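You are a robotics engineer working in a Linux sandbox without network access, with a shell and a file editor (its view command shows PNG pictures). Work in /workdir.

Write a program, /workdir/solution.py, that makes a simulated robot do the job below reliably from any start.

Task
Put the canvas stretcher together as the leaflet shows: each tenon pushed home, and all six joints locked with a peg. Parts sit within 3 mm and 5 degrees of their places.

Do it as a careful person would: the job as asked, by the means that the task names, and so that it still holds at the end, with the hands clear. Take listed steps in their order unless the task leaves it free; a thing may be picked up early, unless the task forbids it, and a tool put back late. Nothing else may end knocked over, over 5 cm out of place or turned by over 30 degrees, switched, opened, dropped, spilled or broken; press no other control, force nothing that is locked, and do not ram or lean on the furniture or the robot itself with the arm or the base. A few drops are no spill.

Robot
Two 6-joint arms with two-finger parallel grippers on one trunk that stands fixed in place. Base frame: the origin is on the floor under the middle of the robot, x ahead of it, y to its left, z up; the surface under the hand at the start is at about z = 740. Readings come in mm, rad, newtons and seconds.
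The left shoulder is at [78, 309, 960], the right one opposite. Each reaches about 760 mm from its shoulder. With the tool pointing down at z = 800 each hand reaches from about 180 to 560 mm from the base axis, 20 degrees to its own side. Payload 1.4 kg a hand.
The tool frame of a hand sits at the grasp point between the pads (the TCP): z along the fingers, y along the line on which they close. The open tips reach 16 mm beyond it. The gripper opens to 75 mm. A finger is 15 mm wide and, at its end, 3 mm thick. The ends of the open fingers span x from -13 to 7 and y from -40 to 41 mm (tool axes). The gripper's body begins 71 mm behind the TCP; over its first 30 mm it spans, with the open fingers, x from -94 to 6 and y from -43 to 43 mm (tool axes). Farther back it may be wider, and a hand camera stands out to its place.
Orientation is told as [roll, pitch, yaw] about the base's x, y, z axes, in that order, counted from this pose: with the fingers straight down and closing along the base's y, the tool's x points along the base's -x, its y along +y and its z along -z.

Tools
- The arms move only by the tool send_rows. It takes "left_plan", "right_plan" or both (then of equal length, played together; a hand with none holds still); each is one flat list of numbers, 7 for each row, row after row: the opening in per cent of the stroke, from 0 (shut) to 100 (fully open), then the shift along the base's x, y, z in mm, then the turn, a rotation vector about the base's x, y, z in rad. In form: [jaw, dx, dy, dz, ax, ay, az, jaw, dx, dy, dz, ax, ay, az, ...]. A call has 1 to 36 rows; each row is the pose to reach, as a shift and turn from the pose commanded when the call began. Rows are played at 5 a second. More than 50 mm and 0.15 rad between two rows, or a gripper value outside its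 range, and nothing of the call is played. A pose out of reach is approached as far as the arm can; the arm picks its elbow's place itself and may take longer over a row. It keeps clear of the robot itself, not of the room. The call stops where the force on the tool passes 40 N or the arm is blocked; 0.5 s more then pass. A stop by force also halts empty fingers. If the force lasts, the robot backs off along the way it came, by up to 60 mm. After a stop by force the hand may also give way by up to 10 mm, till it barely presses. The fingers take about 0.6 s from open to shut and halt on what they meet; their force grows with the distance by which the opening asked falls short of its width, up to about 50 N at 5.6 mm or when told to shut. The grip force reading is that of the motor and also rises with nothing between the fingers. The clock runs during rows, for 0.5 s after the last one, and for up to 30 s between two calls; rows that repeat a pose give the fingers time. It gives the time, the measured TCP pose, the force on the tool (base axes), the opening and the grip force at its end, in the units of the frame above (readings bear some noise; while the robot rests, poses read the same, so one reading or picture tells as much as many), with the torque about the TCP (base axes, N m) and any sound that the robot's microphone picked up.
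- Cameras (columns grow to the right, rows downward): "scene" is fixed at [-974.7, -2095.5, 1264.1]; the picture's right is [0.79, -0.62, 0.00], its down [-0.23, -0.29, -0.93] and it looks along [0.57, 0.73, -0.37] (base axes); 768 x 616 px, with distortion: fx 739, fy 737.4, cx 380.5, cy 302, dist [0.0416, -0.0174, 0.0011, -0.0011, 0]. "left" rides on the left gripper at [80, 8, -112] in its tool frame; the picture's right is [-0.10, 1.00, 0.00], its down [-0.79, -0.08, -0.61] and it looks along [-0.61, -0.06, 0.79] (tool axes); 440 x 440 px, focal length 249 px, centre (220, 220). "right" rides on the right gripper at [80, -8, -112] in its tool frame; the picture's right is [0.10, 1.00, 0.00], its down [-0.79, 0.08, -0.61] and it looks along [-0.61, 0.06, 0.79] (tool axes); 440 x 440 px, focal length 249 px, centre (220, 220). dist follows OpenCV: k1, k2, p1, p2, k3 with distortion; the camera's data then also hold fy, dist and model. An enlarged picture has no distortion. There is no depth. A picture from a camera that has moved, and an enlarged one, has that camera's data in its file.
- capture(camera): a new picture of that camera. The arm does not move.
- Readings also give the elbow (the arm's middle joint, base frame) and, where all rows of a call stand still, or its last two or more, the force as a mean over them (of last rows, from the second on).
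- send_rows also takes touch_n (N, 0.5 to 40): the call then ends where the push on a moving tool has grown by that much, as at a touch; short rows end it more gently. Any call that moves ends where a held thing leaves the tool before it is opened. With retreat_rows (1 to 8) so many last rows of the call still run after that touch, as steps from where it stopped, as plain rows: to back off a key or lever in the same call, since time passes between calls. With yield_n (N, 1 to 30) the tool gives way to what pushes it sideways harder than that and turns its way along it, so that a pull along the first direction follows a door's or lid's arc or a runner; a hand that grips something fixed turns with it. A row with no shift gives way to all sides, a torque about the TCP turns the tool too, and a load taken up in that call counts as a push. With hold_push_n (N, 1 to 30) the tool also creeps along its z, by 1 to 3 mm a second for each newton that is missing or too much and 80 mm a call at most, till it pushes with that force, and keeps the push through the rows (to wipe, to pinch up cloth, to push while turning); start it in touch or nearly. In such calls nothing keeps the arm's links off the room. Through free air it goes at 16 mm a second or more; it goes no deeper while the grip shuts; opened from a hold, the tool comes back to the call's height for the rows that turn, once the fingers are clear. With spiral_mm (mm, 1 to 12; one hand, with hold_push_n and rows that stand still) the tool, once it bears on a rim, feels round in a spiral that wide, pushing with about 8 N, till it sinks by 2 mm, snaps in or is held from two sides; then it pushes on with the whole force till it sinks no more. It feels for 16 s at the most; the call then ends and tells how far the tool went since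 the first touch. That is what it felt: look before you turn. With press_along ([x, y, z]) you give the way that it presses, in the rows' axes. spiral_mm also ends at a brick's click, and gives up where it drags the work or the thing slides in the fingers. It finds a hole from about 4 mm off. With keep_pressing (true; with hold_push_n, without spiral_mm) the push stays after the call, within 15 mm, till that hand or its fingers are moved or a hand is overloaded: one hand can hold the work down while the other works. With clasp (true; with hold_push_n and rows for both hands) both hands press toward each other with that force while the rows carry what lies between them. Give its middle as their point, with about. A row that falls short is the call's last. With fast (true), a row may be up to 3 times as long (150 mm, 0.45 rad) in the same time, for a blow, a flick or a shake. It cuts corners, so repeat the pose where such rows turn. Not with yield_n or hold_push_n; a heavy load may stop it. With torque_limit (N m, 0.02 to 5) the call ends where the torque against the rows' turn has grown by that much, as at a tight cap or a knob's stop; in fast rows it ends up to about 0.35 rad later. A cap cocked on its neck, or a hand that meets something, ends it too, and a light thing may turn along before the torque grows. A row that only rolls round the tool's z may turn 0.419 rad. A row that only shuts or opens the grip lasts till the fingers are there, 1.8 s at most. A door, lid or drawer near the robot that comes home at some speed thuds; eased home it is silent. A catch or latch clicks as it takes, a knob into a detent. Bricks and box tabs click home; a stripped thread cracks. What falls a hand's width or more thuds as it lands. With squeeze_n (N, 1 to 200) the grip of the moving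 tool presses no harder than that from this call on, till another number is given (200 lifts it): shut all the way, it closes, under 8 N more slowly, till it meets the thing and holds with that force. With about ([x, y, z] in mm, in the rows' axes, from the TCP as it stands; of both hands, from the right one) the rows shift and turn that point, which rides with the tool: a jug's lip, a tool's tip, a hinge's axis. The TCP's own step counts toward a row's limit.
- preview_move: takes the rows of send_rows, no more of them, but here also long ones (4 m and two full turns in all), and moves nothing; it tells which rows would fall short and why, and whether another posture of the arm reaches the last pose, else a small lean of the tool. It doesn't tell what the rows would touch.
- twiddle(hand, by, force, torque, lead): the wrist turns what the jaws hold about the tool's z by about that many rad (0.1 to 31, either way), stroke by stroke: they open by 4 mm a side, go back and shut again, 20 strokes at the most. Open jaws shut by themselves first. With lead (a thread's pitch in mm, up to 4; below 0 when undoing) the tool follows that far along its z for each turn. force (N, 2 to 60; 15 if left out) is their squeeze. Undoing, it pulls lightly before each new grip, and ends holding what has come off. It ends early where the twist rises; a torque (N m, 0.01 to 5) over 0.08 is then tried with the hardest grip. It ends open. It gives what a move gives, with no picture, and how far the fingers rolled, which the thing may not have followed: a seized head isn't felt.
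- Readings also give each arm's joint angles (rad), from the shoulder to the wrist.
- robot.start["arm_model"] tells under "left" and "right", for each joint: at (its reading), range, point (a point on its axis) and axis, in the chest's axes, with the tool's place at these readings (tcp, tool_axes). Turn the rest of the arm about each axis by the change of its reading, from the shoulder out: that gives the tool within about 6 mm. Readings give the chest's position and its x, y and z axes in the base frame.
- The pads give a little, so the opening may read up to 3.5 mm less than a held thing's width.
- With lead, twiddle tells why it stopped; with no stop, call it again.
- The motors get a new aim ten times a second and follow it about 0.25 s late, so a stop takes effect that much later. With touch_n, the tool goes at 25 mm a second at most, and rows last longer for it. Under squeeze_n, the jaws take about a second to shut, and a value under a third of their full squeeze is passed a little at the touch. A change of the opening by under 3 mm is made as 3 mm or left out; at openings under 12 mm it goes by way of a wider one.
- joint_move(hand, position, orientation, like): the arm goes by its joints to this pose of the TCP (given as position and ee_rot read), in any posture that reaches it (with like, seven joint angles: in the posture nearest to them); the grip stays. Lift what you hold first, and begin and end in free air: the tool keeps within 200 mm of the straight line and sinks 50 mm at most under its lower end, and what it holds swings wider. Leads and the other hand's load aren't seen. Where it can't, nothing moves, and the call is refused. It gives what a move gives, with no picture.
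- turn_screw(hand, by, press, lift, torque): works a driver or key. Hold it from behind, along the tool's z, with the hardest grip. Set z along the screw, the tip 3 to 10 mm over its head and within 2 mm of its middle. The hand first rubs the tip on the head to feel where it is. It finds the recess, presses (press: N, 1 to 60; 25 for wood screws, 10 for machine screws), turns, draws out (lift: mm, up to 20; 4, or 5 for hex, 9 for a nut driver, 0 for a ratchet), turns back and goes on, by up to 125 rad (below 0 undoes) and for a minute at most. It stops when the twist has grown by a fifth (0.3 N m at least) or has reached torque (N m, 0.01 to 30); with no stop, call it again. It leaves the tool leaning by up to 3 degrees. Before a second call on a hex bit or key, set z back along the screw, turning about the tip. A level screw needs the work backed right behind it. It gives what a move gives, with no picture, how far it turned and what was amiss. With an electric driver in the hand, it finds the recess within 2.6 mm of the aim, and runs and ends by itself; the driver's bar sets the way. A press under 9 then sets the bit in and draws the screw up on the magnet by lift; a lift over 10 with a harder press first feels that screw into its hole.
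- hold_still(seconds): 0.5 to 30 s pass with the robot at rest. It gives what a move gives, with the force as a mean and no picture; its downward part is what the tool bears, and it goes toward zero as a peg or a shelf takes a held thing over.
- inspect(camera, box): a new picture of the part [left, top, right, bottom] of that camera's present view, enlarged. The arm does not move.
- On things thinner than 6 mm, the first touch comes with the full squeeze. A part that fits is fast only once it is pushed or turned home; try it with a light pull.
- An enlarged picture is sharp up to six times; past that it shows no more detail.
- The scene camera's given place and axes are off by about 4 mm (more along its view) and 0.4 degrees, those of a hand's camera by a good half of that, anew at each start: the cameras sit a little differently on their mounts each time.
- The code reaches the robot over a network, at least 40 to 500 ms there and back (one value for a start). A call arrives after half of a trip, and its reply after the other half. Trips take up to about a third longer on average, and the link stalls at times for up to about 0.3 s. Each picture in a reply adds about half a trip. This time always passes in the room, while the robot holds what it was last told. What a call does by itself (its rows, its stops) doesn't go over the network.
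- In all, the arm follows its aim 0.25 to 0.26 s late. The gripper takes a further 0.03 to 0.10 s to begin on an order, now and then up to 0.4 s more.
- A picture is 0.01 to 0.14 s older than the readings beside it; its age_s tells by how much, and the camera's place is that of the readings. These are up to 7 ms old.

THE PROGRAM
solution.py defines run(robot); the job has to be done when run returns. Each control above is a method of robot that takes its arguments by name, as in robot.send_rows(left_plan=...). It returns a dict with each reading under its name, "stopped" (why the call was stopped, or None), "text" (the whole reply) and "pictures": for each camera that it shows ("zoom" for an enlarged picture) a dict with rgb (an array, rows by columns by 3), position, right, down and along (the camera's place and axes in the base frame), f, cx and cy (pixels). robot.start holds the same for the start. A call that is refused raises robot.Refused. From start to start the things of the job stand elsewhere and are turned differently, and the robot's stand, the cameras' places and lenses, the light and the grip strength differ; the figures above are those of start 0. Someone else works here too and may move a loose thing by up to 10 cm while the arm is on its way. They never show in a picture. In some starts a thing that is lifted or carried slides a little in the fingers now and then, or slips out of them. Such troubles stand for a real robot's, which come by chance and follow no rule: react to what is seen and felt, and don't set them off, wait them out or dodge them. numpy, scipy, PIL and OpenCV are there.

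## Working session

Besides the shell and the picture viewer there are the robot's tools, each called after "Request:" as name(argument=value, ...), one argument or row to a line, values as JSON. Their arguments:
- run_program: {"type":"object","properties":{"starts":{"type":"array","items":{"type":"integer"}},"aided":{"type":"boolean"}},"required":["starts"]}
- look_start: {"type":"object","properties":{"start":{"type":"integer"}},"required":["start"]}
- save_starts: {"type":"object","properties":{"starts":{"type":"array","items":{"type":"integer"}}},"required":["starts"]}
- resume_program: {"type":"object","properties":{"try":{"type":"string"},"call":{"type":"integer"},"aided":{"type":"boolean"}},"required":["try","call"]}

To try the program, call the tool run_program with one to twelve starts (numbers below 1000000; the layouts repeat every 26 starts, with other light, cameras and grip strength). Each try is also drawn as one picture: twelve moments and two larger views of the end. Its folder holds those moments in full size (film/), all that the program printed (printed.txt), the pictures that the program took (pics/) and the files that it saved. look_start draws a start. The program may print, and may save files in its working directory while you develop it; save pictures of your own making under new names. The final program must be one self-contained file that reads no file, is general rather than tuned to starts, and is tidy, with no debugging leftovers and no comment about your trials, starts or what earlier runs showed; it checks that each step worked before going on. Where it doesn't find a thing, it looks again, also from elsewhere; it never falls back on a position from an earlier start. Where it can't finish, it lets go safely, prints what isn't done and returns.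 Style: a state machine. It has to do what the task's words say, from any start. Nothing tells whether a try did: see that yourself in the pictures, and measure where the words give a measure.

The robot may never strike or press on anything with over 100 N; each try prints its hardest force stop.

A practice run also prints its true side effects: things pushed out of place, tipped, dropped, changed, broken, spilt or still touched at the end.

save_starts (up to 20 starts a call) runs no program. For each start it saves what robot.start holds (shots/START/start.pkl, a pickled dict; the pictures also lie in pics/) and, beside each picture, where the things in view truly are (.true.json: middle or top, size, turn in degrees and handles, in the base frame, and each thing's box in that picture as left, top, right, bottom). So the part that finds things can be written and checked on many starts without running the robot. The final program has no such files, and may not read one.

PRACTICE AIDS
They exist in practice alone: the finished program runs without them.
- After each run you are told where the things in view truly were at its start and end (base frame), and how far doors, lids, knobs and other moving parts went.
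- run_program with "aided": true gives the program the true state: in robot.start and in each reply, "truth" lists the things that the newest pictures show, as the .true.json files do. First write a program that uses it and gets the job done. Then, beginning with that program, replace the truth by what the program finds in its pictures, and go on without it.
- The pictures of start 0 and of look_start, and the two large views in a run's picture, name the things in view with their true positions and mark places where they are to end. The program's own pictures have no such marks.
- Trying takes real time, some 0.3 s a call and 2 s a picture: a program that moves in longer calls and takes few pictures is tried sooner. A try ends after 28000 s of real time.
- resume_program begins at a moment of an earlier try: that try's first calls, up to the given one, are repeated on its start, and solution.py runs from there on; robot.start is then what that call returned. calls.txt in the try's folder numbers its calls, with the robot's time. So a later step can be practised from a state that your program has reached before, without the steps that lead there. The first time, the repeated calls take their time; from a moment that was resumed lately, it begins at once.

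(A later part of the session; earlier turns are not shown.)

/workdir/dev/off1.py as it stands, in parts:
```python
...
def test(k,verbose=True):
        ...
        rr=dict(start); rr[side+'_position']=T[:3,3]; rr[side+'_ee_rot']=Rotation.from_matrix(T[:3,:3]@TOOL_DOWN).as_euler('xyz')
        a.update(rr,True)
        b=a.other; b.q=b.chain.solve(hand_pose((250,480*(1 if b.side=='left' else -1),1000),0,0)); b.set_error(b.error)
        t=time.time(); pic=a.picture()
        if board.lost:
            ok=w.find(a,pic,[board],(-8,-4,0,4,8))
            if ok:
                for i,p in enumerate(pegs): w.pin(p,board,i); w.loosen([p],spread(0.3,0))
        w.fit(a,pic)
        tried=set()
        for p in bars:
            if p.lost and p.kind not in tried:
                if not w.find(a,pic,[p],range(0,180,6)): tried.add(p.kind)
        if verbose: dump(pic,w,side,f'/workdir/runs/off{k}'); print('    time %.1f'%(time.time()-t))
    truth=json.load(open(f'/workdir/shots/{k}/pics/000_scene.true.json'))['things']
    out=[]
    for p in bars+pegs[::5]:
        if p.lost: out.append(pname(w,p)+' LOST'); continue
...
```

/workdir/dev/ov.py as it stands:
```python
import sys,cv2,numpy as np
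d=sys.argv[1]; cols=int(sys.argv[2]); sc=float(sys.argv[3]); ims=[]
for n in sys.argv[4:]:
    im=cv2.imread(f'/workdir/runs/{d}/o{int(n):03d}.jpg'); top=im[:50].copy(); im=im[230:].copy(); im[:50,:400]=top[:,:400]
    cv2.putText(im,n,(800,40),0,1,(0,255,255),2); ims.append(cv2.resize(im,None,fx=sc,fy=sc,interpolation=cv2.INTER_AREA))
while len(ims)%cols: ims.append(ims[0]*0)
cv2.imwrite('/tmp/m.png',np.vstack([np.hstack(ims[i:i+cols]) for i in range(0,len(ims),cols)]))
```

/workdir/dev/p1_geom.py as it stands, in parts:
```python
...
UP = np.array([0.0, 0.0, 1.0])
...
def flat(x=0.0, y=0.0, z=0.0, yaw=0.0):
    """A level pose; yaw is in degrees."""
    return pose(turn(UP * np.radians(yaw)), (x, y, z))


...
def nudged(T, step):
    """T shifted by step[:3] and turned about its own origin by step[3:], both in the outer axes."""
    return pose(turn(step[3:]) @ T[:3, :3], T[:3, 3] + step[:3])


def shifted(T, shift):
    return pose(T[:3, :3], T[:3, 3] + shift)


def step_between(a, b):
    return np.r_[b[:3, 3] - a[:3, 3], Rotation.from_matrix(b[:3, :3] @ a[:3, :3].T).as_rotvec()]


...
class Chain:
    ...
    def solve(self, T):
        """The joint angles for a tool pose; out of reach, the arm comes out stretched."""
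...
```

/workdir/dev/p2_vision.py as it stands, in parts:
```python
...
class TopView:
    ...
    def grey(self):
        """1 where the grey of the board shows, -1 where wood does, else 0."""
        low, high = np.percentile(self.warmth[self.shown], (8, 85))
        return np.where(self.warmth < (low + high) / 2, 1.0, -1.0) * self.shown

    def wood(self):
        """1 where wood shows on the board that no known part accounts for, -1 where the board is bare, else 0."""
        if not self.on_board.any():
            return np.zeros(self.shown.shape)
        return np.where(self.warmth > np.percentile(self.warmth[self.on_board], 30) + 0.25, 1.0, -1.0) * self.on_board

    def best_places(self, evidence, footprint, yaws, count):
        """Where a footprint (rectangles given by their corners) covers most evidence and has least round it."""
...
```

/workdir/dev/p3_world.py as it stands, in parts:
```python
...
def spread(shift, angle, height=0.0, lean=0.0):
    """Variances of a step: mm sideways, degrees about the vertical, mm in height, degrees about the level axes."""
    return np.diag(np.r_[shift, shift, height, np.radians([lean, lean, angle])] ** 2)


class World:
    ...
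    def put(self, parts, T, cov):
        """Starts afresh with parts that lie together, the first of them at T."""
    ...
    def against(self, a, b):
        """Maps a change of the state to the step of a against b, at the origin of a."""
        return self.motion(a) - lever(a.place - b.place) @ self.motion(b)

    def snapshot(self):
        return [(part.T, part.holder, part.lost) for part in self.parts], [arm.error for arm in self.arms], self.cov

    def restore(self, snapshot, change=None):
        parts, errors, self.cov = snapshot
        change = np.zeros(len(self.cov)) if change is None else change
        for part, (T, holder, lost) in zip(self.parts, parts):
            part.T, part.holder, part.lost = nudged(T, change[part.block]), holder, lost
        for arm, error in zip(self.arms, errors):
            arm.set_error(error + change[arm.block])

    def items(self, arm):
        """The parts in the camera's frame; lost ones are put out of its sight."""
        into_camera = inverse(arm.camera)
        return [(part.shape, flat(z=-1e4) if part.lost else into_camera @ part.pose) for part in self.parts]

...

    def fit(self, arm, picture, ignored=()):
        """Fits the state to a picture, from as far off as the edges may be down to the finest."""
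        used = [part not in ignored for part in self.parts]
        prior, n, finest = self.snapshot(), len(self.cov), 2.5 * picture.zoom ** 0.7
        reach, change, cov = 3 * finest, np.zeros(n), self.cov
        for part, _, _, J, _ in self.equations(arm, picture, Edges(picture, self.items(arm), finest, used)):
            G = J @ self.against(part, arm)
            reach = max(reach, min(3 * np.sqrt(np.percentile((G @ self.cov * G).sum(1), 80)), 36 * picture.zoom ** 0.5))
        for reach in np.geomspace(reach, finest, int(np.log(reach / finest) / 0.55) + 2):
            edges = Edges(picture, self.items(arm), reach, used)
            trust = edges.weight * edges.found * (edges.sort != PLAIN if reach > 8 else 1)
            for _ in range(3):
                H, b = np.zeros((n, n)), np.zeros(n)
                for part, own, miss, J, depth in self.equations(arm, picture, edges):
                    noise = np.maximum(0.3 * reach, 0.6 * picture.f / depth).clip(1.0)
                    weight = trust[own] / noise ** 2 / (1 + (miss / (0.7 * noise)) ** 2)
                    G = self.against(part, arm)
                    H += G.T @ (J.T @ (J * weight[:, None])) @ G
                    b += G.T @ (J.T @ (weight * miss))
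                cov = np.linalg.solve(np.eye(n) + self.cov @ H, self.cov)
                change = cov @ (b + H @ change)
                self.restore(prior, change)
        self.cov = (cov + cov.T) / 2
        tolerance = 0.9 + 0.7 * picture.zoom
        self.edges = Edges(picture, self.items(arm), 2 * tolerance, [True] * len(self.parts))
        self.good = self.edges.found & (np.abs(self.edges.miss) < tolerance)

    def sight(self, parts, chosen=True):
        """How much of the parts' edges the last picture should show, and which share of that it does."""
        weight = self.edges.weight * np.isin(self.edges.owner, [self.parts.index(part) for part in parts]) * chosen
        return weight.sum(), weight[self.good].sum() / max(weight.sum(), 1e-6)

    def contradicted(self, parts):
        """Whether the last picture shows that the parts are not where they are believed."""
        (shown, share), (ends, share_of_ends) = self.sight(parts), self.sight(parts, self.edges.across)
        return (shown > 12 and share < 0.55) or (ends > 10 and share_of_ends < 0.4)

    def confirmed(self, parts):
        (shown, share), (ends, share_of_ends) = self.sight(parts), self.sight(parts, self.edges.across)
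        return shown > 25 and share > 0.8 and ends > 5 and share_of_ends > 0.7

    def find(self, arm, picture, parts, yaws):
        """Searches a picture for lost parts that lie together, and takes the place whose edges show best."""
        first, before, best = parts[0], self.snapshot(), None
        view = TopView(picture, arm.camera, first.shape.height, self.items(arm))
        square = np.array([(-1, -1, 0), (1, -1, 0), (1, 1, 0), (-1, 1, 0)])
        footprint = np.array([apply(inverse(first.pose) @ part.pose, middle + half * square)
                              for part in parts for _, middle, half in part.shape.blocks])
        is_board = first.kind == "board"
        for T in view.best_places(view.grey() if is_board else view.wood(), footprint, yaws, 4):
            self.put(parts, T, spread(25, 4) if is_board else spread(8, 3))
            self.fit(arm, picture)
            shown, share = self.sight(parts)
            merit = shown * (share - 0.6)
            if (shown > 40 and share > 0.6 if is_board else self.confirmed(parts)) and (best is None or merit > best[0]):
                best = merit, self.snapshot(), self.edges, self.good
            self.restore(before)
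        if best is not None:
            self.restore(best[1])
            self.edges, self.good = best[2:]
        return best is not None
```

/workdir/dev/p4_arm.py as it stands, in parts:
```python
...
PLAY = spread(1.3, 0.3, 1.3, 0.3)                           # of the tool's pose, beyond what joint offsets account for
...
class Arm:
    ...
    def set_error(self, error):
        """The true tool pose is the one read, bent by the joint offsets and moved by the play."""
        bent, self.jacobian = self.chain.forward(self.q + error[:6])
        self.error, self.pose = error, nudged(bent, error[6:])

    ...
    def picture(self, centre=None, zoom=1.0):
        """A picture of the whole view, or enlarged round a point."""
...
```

View /tmp/m.png

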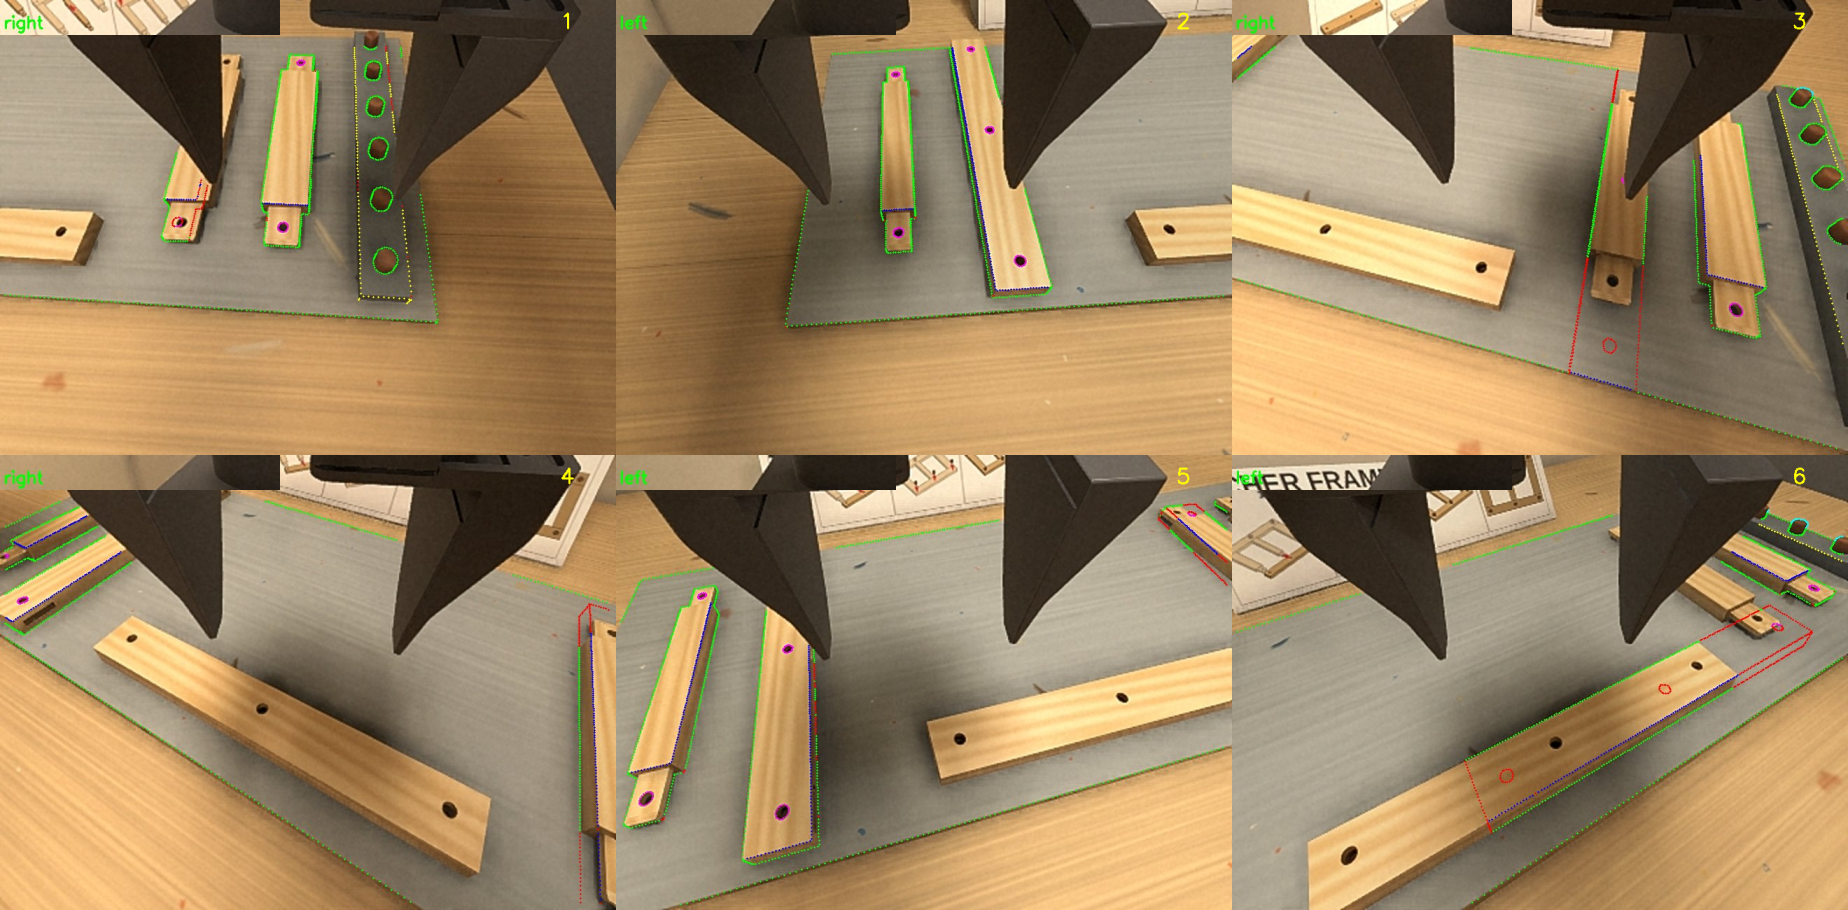

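```bash
cd /workdir; python3 - <<'EOF'
s=open('dev/p3_world.py').read()
old=s[s.index("    def snapshot(self):"):s.index("    def items(self, arm):")]
new='''    def snapshot(self):
        return ([(part.T, part.holder, part.lost) for part in self.parts], [arm.error for arm in self.arms],
                self.cov, self.edges, self.good)

    def restore(self, snapshot, change=None):
        parts, errors, self.cov, self.edges, self.good = snapshot
        change = np.zeros(len(self.cov)) if change is None else change
        for part, (T, holder, lost) in zip(self.parts, parts):
            part.T, part.holder, part.lost = nudged(T, change[part.block]), holder, lost
        for arm, error in zip(self.arms, errors):
            arm.set_error(error + change[arm.block])

'''
s=s.replace(old,new)
old=s[s.index("        is_board = first.kind"):]
new='''        is_board = first.kind == "board"
        places = view.best_places(view.grey() if is_board else view.wood(), footprint, yaws, 3)
        if [part.kind for part in parts] == ["long bar"]:       # its holes lie nearer to the side with the mortises
            places += [T @ flat(yaw=180) for T in places]
        for T in places:
            self.put(parts, T, spread(25, 4) if is_board else spread(8, 3))
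            self.fit(arm, picture)
            shown, share = self.sight(parts)
            merit = shown * (share - 0.6)
            if (shown > 40 and share > 0.6 if is_board else self.confirmed(parts)) and (best is None or merit > best[0]):
                best = merit, self.snapshot()
            self.restore(before)
        if best is not None:
            self.restore(best[1])
        return best is not None


'''
s=s.replace(old,new)
open('dev/p3_world.py','w').write(s)
EOF
(python3 dev/off1.py 1 0 2 4 5 7 9 > /tmp/a.txt &  python3 dev/off1.py 1 11 13 15 17 19 21 > /tmp/b.txt; wait); grep -v "^ " /tmp/a.txt /tmp/b.txt | cut -d: -f2; head -13 /tmp/a.txt
```

```text
0 [524.2 79.2 752.0 | -0.0 -0.0 3.8] L1 17.8 18.7 3.6 | L2 33.8 15.6 3.4 | s3 -14.3 12.7 4.7 | s4 -14.1 12.8 4.9 | br5 -2.8 -7.0 6.2 | p6 -6.4 1.7 0.0 | p11 -7.0 23.4 0.0 [-177, -88]
2 [559.4 40.0 752.0 | -0.0 0.0 -1.6] L1 -1.4 -2.7 -0.5 | L2 -4.5 -1.5 -0.6 | s3 -8.4 -3.1 -0.8 | s4 -8.4 -3.0 -0.6 | br5 -0.1 -3.1 -0.4 | p6 -9.5 -1.3 0.0 | p11 -9.6 -5.4 0.0 [179, -92]
4 [569.2 80.6 752.0 | 0.0 -0.0 -1.7] L1 1.8 1.8 0.4 | L2 3.4 1.2 0.3 | s3 4.1 0.8 0.2 | s4 4.1 0.7 0.1 | br5 0.9 1.1 0.5 | p6 -123.1 -75.7 0.0 | p11 126.8 -83.0 0.0 [178, -92]
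5 [548.2 88.6 752.0 | 0.0 -0.0 -1.2] L1 -15.3 6.2 0.9 | L2 -11.7 4.2 0.8 | s3 -6.3 4.8 0.7 | s4 -7.6 5.1 0.8 | br5 -17.0 5.4 0.8 | p6 -4.9 2.3 0.0 | p11 -5.0 6.0 0.0 [179, -91]
7 [578.8 21.7 752.0 | 0.0 -0.0 -3.9] L1 18.2 -14.5 -2.0 | L2 26.6 -19.3 -2.3 | s3 7.7 -17.8 -1.9 | s4 10.5 -17.7 -2.1 | br5 LOST | p6 5.6 -13.8 0.0 | p11 4.8 -22.0 0.0 [-94, 176]
9 [561.5 64.7 752.0 | -0.0 -0.0 -1.3] L1 -2.5 3.0 0.8 | L2 -0.4 2.1 0.6 | s3 1.2 2.9 0.6 | s4 1.1 3.0 0.6 | br5 -3.9 2.6 0.9 | p6 -125.5 -74.4 0.0 | p11 2.5 3.8 0.0 [179, -91]
11 [562.5 48.2 752.0 | -0.0 0.0 1.0] L1 -9.9 7.4 1.1 | L2 -5.2 4.7 0.9 | s3 -0.9 6.5 0.9 | s4 -2.5 7.1 0.9 | br5 -11.4 7.2 1.1 | p6 0.5 5.2 0.0 | p11 0.2 9.4 0.0 [-179, -89]
13 [570.1 41.1 752.0 | 0.0 -0.0 -0.8] L1 -0.3 4.5 0.4 | L2 1.3 3.9 0.2 | s3 3.9 3.9 0.1 | s4 3.1 4.2 0.0 | br5 -1.2 4.1 0.4 | p6 -96.0 5.9 0.0 | p11 3.7 5.3 0.0 [179, -91]
15 [561.1 32.7 752.0 | -0.0 -0.0 -1.9] L1 -3.6 -2.8 0.3 | L2 -3.7 -3.1 0.1 | s3 -3.9 -3.3 0.1 | s4 -4.2 -3.0 0.0 | br5 -3.9 -3.4 0.3 | p6 -4.3 -3.2 0.0 | p11 -3.4 -3.3 0.0 [178, -92]
17 [567.3 33.9 752.0 | -0.0 -0.0 0.5] L1 3.9 6.8 0.7 | L2 6.5 5.2 0.5 | s3 9.3 6.5 0.5 | s4 8.5 6.4 0.4 | br5 3.0 6.8 0.7 | p6 10.0 5.0 0.0 | p11 10.3 7.3 0.0 [-179, -89]
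19 [563.7 61.9 752.0 | 0.0 0.0 -1.4] L1 -2.1 0.6 -0.4 | L2 -4.4 3.4 -0.4 | s3 -6.1 -1.8 -0.4 | s4 -6.3 -1.6 -0.3 | br5 -2.6 -0.4 -0.2 | p6 -106.1 0.3 0.0 | p11 -5.7 -3.0 0.0 [179, -91]
21 [570.2 61.9 752.0 | -0.0 -0.0 -0.9] L1 8.4 -8.3 -0.9 | L2 5.4 -7.7 -0.9 | s3 1.4 -9.0 -0.9 | s4 1.1 -8.9 -1.0 | br5 9.5 -8.7 -0.8 | p6 -124.9 -87.2 0.0 | p11 0.1 -11.1 0.0 [179, -91]
  pic 1 right bd0:128/0.96(71/1.0) s4:80/0.96(23/1.0) p6:11/1.00(1/1.0) p7:9/1.00(1/1.0) p8:9/1.00(2/1.0) p9:8/1.00(2/1.0) p10:8/1.00(2/1.0) p11:5/1.00(2/1.0)
    time 11.0
  pic 2 left bd0:111/0.20(70/0.0) L1:86/1.00(21/1.0) L2:55/0.97(15/1.0)
    time 7.9
  pic 3 right bd0:178/0.22(138/0.0) L2:95/0.00(19/0.0) s3:3/0.47(0/0.0) s4:72/0.62(20/0.1) p7:8/0.00(1/0.0) p8:13/0.00(3/0.0) p9:11/0.00(3/0.0) p10:10/0.00(3/0.0) p11:9/0.00(2/0.0)
    time 3.3
  pic 4 right bd0:104/0.10(94/0.0) L1:32/0.70(9/0.0) L2:130/0.18(32/0.0)
    time 2.2
  pic 5 left bd0:60/0.03(60/0.0) L1:99/0.20(28/0.1) L2:143/0.23(32/0.2) br5:48/0.99(8/0.9)
    time 2.3
  pic 6 left bd0:130/0.02(116/0.0) L2:165/0.04(26/0.1) s3:46/0.00(9/0.0) p8:8/0.05(3/0.0) p9:7/0.00(2/0.0)
    time 0.4
0 [524.2 79.2 752.0 | -0.0 -0.0 3.8] L1 17.8 18.7 3.6 | L2 33.8 15.6 3.4 | s3 -14.3 12.7 4.7 | s4 -14.1 12.8 4.9 | br5 -2.8 -7.0 6.2 | p6 -6.4 1.7 0.0 | p11 -7.0 23.4 0.0 [-177, -88]
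```

```bash
cd /workdir; python3 dev/ov.py off0 3 0.6 1 2 3; cp /tmp/m.png /tmp/m0.png; python3 dev/ov.py off7 3 0.6 1 2 5; python3 -c "
import cv2,numpy as np
cv2.imwrite('/tmp/m.png',np.vstack([cv2.imread('/tmp/m0.png'),cv2.imread('/tmp/m.png')]))"; grep -B12 "^7 " /tmp/a.txt
```

```text
  pic 1 right bd0:148/0.98(100/1.0) s3:105/0.99(27/1.0) s4:55/0.94(23/1.0) p6:11/1.00(0/1.0) p7:10/1.00(2/1.0) p8:5/1.00(1/1.0) p9:6/1.00(1/1.0) p10:8/0.85(2/1.0) p11:7/0.90(2/1.0)
    time 13.9
  pic 2 left bd0:69/0.33(61/0.2)
    time 4.2
  pic 3 right bd0:105/1.00(99/1.0) L1:117/1.00(26/1.0) s3:100/1.00(35/1.0) s4:80/0.95(19/1.0) p10:4/1.00(1/1.0) p11:8/1.00(2/1.0)
    time 12.2
  pic 4 right bd0:115/1.00(101/1.0) L1:175/1.00(41/1.0) L2:55/1.00(12/1.0)
    time 6.1
  pic 5 left bd0:104/0.44(89/0.5) L1:107/0.00(21/0.0) L2:46/0.05(17/0.1) s4:4/0.62(0/0.0)
    time 2.2
  pic 6 left bd0:114/0.04(112/0.0) L1:144/0.02(34/0.1) s3:22/0.06(9/0.0) s4:13/0.21(8/0.3) p7:3/0.00(0/0.0)
    time 2.2
7 [578.8 21.7 752.0 | 0.0 -0.0 -3.9] L1 18.2 -14.5 -2.0 | L2 26.6 -19.3 -2.3 | s3 7.7 -17.8 -1.9 | s4 10.5 -17.7 -2.1 | br5 LOST | p6 5.6 -13.8 0.0 | p11 4.8 -22.0 0.0 [-94, 176]
```

View /tmp/m.png

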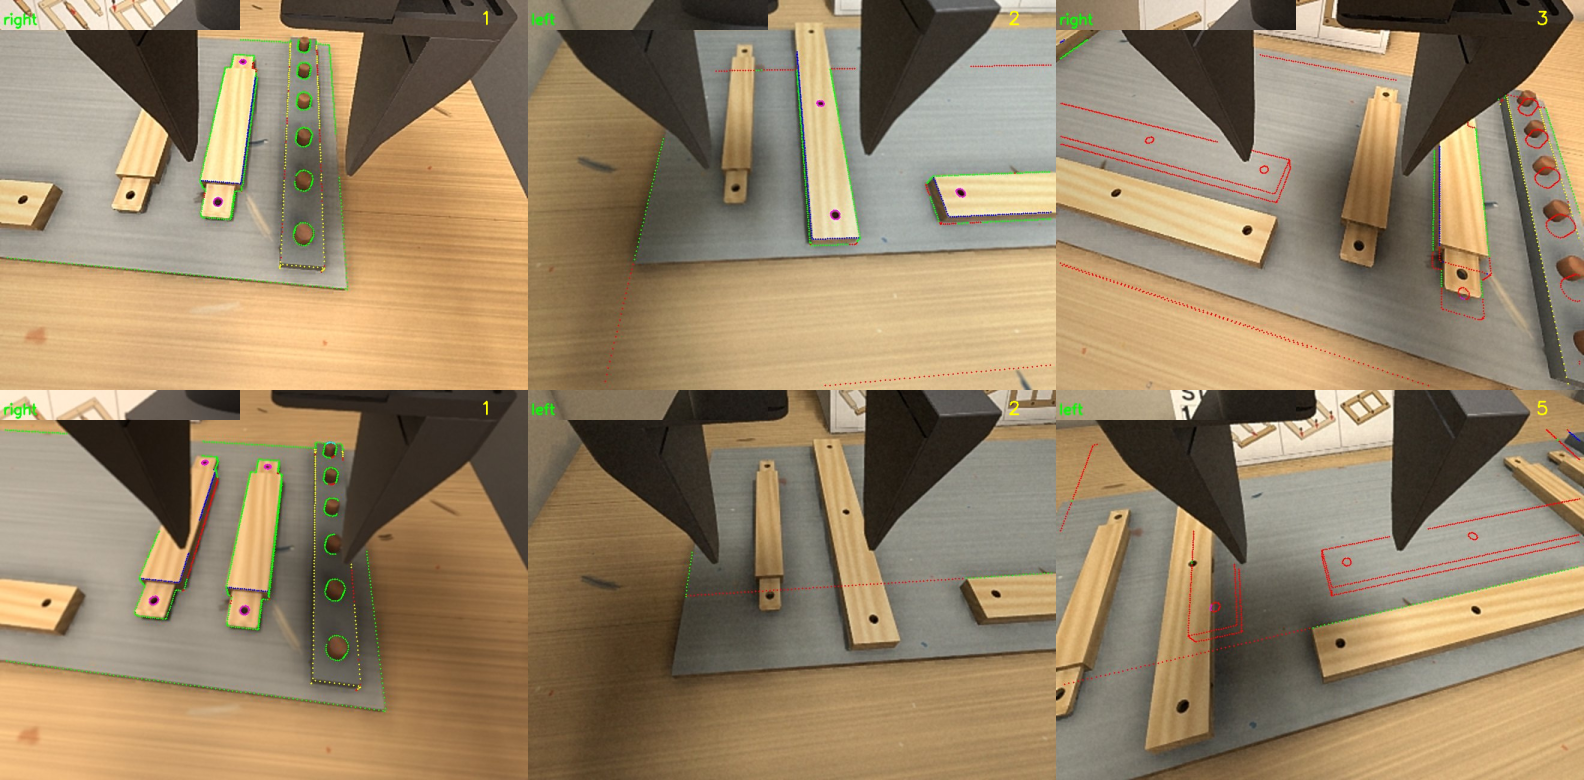

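```bash
cd /workdir; python3 - <<'EOF'
s=open('dev/p3_world.py').read()
s=s.replace('''    def fit(self, arm, picture, ignored=()):
        """Fits the state to a picture, from as far off as the edges may be down to the finest."""
        used = [part not in ignored for part in self.parts]
        prior, n, finest = self.snapshot(), len(self.cov), 2.5 * picture.zoom ** 0.7
        reach, change, cov = 3 * finest, np.zeros(n), self.cov
''','''    def fit(self, arm, picture, ignored=(), guess=0.0):
        """Fits the state to a picture, from as far off as the edges may be down to the finest."""
        used = [part not in ignored for part in self.parts]
        prior, n, finest = self.snapshot(), len(self.cov), 2.5 * picture.zoom ** 0.7
        reach, change, cov = 3 * finest, np.zeros(n) + guess, self.cov
        self.restore(prior, change)
''')
old=s[s.index("        for T in places:\n"):s.index("            shown, share = self.sight(parts)\n            merit")]
new='''        for T in places:
            if first.lost:
                self.put(parts, T, spread(25, 4) if is_board else spread(8, 3))
                self.fit(arm, picture)
            else:
                G, step = self.against(first, arm), step_between(first.pose, shifted(T, UP * first.shape.height))
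                self.fit(arm, picture, guess=self.cov @ G.T @ np.linalg.solve(G @ self.cov @ G.T + PLAY, step))
'''
s=s.replace(old,new)
s=s.replace('"""Searches a picture for lost parts that lie together, and takes the place whose edges show best."""','"""Searches a picture for parts that lie together, and takes the place whose edges show best."""')
open('dev/p3_world.py','w').write(s)
s=open('dev/off1.py').read()
s=s.replace("        w.fit(a,pic)\n","""        else:
            before=w.snapshot(); w.fit(a,pic)
            if w.contradicted([board]):
                w.restore(before); print('   refind',w.find(a,pic,[board],(-9,-6,-3,0,3,6,9)))
""")
open('dev/off1.py','w').write(s)
EOF
(python3 dev/off1.py 1 0 2 4 5 7 9 > /tmp/a.txt &  python3 dev/off1.py 1 11 13 15 17 19 21 > /tmp/b.txt; wait); grep -hv "^  pic\|time" /tmp/a.txt /tmp/b.txt | cut -c1-150; head -14 /tmp/a.txt
```

```text
   refind True
0 [552.4 74.3 752.0 | -0.0 0.0 0.2] L1 -18.7 7.7 1.5 | L2 -12.6 5.8 1.3 | s3 -5.3 6.8 1.1 | s4 -5.3 7.3 1.4 | br5 -21.4 7.0 1.5 | p6 -3.1 3.1 0.0 | p1
2 [559.7 40.0 752.0 | 0.0 -0.0 -1.6] L1 -0.9 -2.7 -0.5 | L2 -4.1 -1.6 -0.6 | s3 -8.2 -3.2 -0.8 | s4 -7.8 -2.7 -0.6 | br5 0.4 -3.1 -0.5 | p6 -9.3 -1.3 
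4 [568.8 80.7 752.0 | 0.0 0.0 -1.7] L1 1.4 1.7 0.4 | L2 3.0 0.9 0.3 | s3 3.7 1.0 0.2 | s4 3.1 1.2 0.4 | br5 0.7 1.0 0.5 | p6 -123.6 -75.5 0.0 | p11 12
5 [548.3 88.2 752.0 | -0.0 -0.0 -1.3] L1 -15.0 5.7 0.8 | L2 -11.6 3.9 0.7 | s3 -6.7 4.3 0.6 | s4 -7.8 4.7 0.7 | br5 -16.5 4.9 0.7 | p6 -5.4 1.9 0.0 | 
   refind True
7 [571.5 30.6 752.0 | 0.0 -0.0 -2.9] L1 14.4 -9.3 -0.8 | L2 10.9 -7.3 -0.9 | s3 6.2 -9.2 -1.0 | s4 6.1 -9.0 -0.9 | br5 15.8 -9.5 -0.8 | p6 5.3 -7.6 0.
9 [561.2 64.4 752.0 | -0.0 -0.0 -1.4] L1 -2.4 2.6 0.7 | L2 -0.7 1.8 0.6 | s3 0.3 2.7 0.5 | s4 0.6 3.0 0.6 | br5 -3.5 2.2 0.7 | p6 -126.4 -74.4 0.0 | p
11 [562.5 46.4 752.0 | -0.0 0.0 0.7] L1 -8.7 5.6 0.8 | L2 -5.1 3.4 0.7 | s3 -2.3 4.7 0.6 | s4 -3.5 5.3 0.6 | br5 -9.8 5.5 0.8 | p6 -1.3 3.9 0.0 | p11 
13 [570.0 40.3 752.0 | 0.0 -0.0 -0.9] L1 0.2 3.7 0.2 | L2 1.2 3.3 0.1 | s3 3.0 3.1 0.0 | s4 2.4 3.3 -0.1 | br5 -0.5 3.2 0.2 | p6 -97.1 5.4 0.0 | p11 2
15 [561.1 32.7 752.0 | 0.0 -0.0 -1.9] L1 -3.6 -2.8 0.3 | L2 -3.7 -3.1 0.1 | s3 -4.0 -3.3 0.1 | s4 -4.2 -3.0 0.0 | br5 -3.9 -3.4 0.3 | p6 -4.4 -3.2 0.0
17 [567.3 33.5 752.0 | 0.0 -0.0 0.5] L1 4.3 6.3 0.6 | L2 6.5 4.9 0.4 | s3 9.0 6.0 0.4 | s4 8.2 5.9 0.3 | br5 3.5 6.4 0.6 | p6 9.5 4.7 0.0 | p11 9.9 6.
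19 [563.8 62.0 752.0 | -0.0 0.0 -1.4] L1 -2.2 0.9 -0.4 | L2 -4.3 3.5 -0.3 | s3 -5.7 -1.6 -0.3 | s4 -5.9 -1.4 -0.2 | br5 -2.8 -0.2 -0.2 | p6 -105.7 0.4
21 [570.3 61.6 752.0 | -0.0 -0.0 -1.0] L1 8.8 -8.8 -1.0 | L2 5.5 -8.3 -1.0 | s3 0.8 -9.4 -1.0 | s4 1.3 -9.1 -1.0 | br5 10.0 -9.1 -0.9 | p6 -125.4 -87.
  pic 1 right bd0:129/0.96(71/1.0) s3:32/0.95(12/0.9) s4:54/0.96(14/1.0) p6:11/1.00(1/1.0) p7:9/1.00(1/1.0) p8:9/1.00(2/1.0) p9:8/1.00(2/1.0) p10:8/1.00(2/1.0) p11:5/1.00(2/1.0)
    time 10.9
   refind True
  pic 2 left bd0:91/1.00(70/1.0) L1:101/0.98(21/0.9) L2:55/1.00(15/1.0) br5:78/0.95(23/0.9)
    time 7.6
  pic 3 right bd0:146/1.00(105/1.0) L2:101/1.00(24/1.0) s3:15/0.88(0/0.7) s4:53/1.00(18/1.0) p6:4/1.00(0/0.0) p7:9/1.00(2/1.0) p8:12/1.00(3/1.0) p9:11/1.00(3/1.0) p10:10/1.00(3/1.0) p11:9/1.00(2/1.0)
    time 0.5
  pic 4 right bd0:117/1.00(107/1.0) L1:44/1.00(5/1.0) L2:167/1.00(41/1.0) br5:27/0.99(2/0.9)
    time 0.3
  pic 5 left bd0:122/1.00(122/1.0) L1:96/1.00(27/1.0) L2:136/1.00(32/1.0) br5:57/1.00(12/1.0)
    time 0.3
  pic 6 left bd0:118/1.00(107/1.0) L2:189/0.99(44/1.0) s4:31/1.00(10/1.0) p7:7/1.00(2/1.0) p8:8/0.95(2/1.0)
    time 0.4
0 [552.4 74.3 752.0 | -0.0 0.0 0.2] L1 -18.7 7.7 1.5 | L2 -12.6 5.8 1.3 | s3 -5.3 6.8 1.1 | s4 -5.3 7.3 1.4 | br5 -21.4 7.0 1.5 | p6 -3.1 3.1 0.0 | p11 -2.7 9.2 0.0 [-179, -90]
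```

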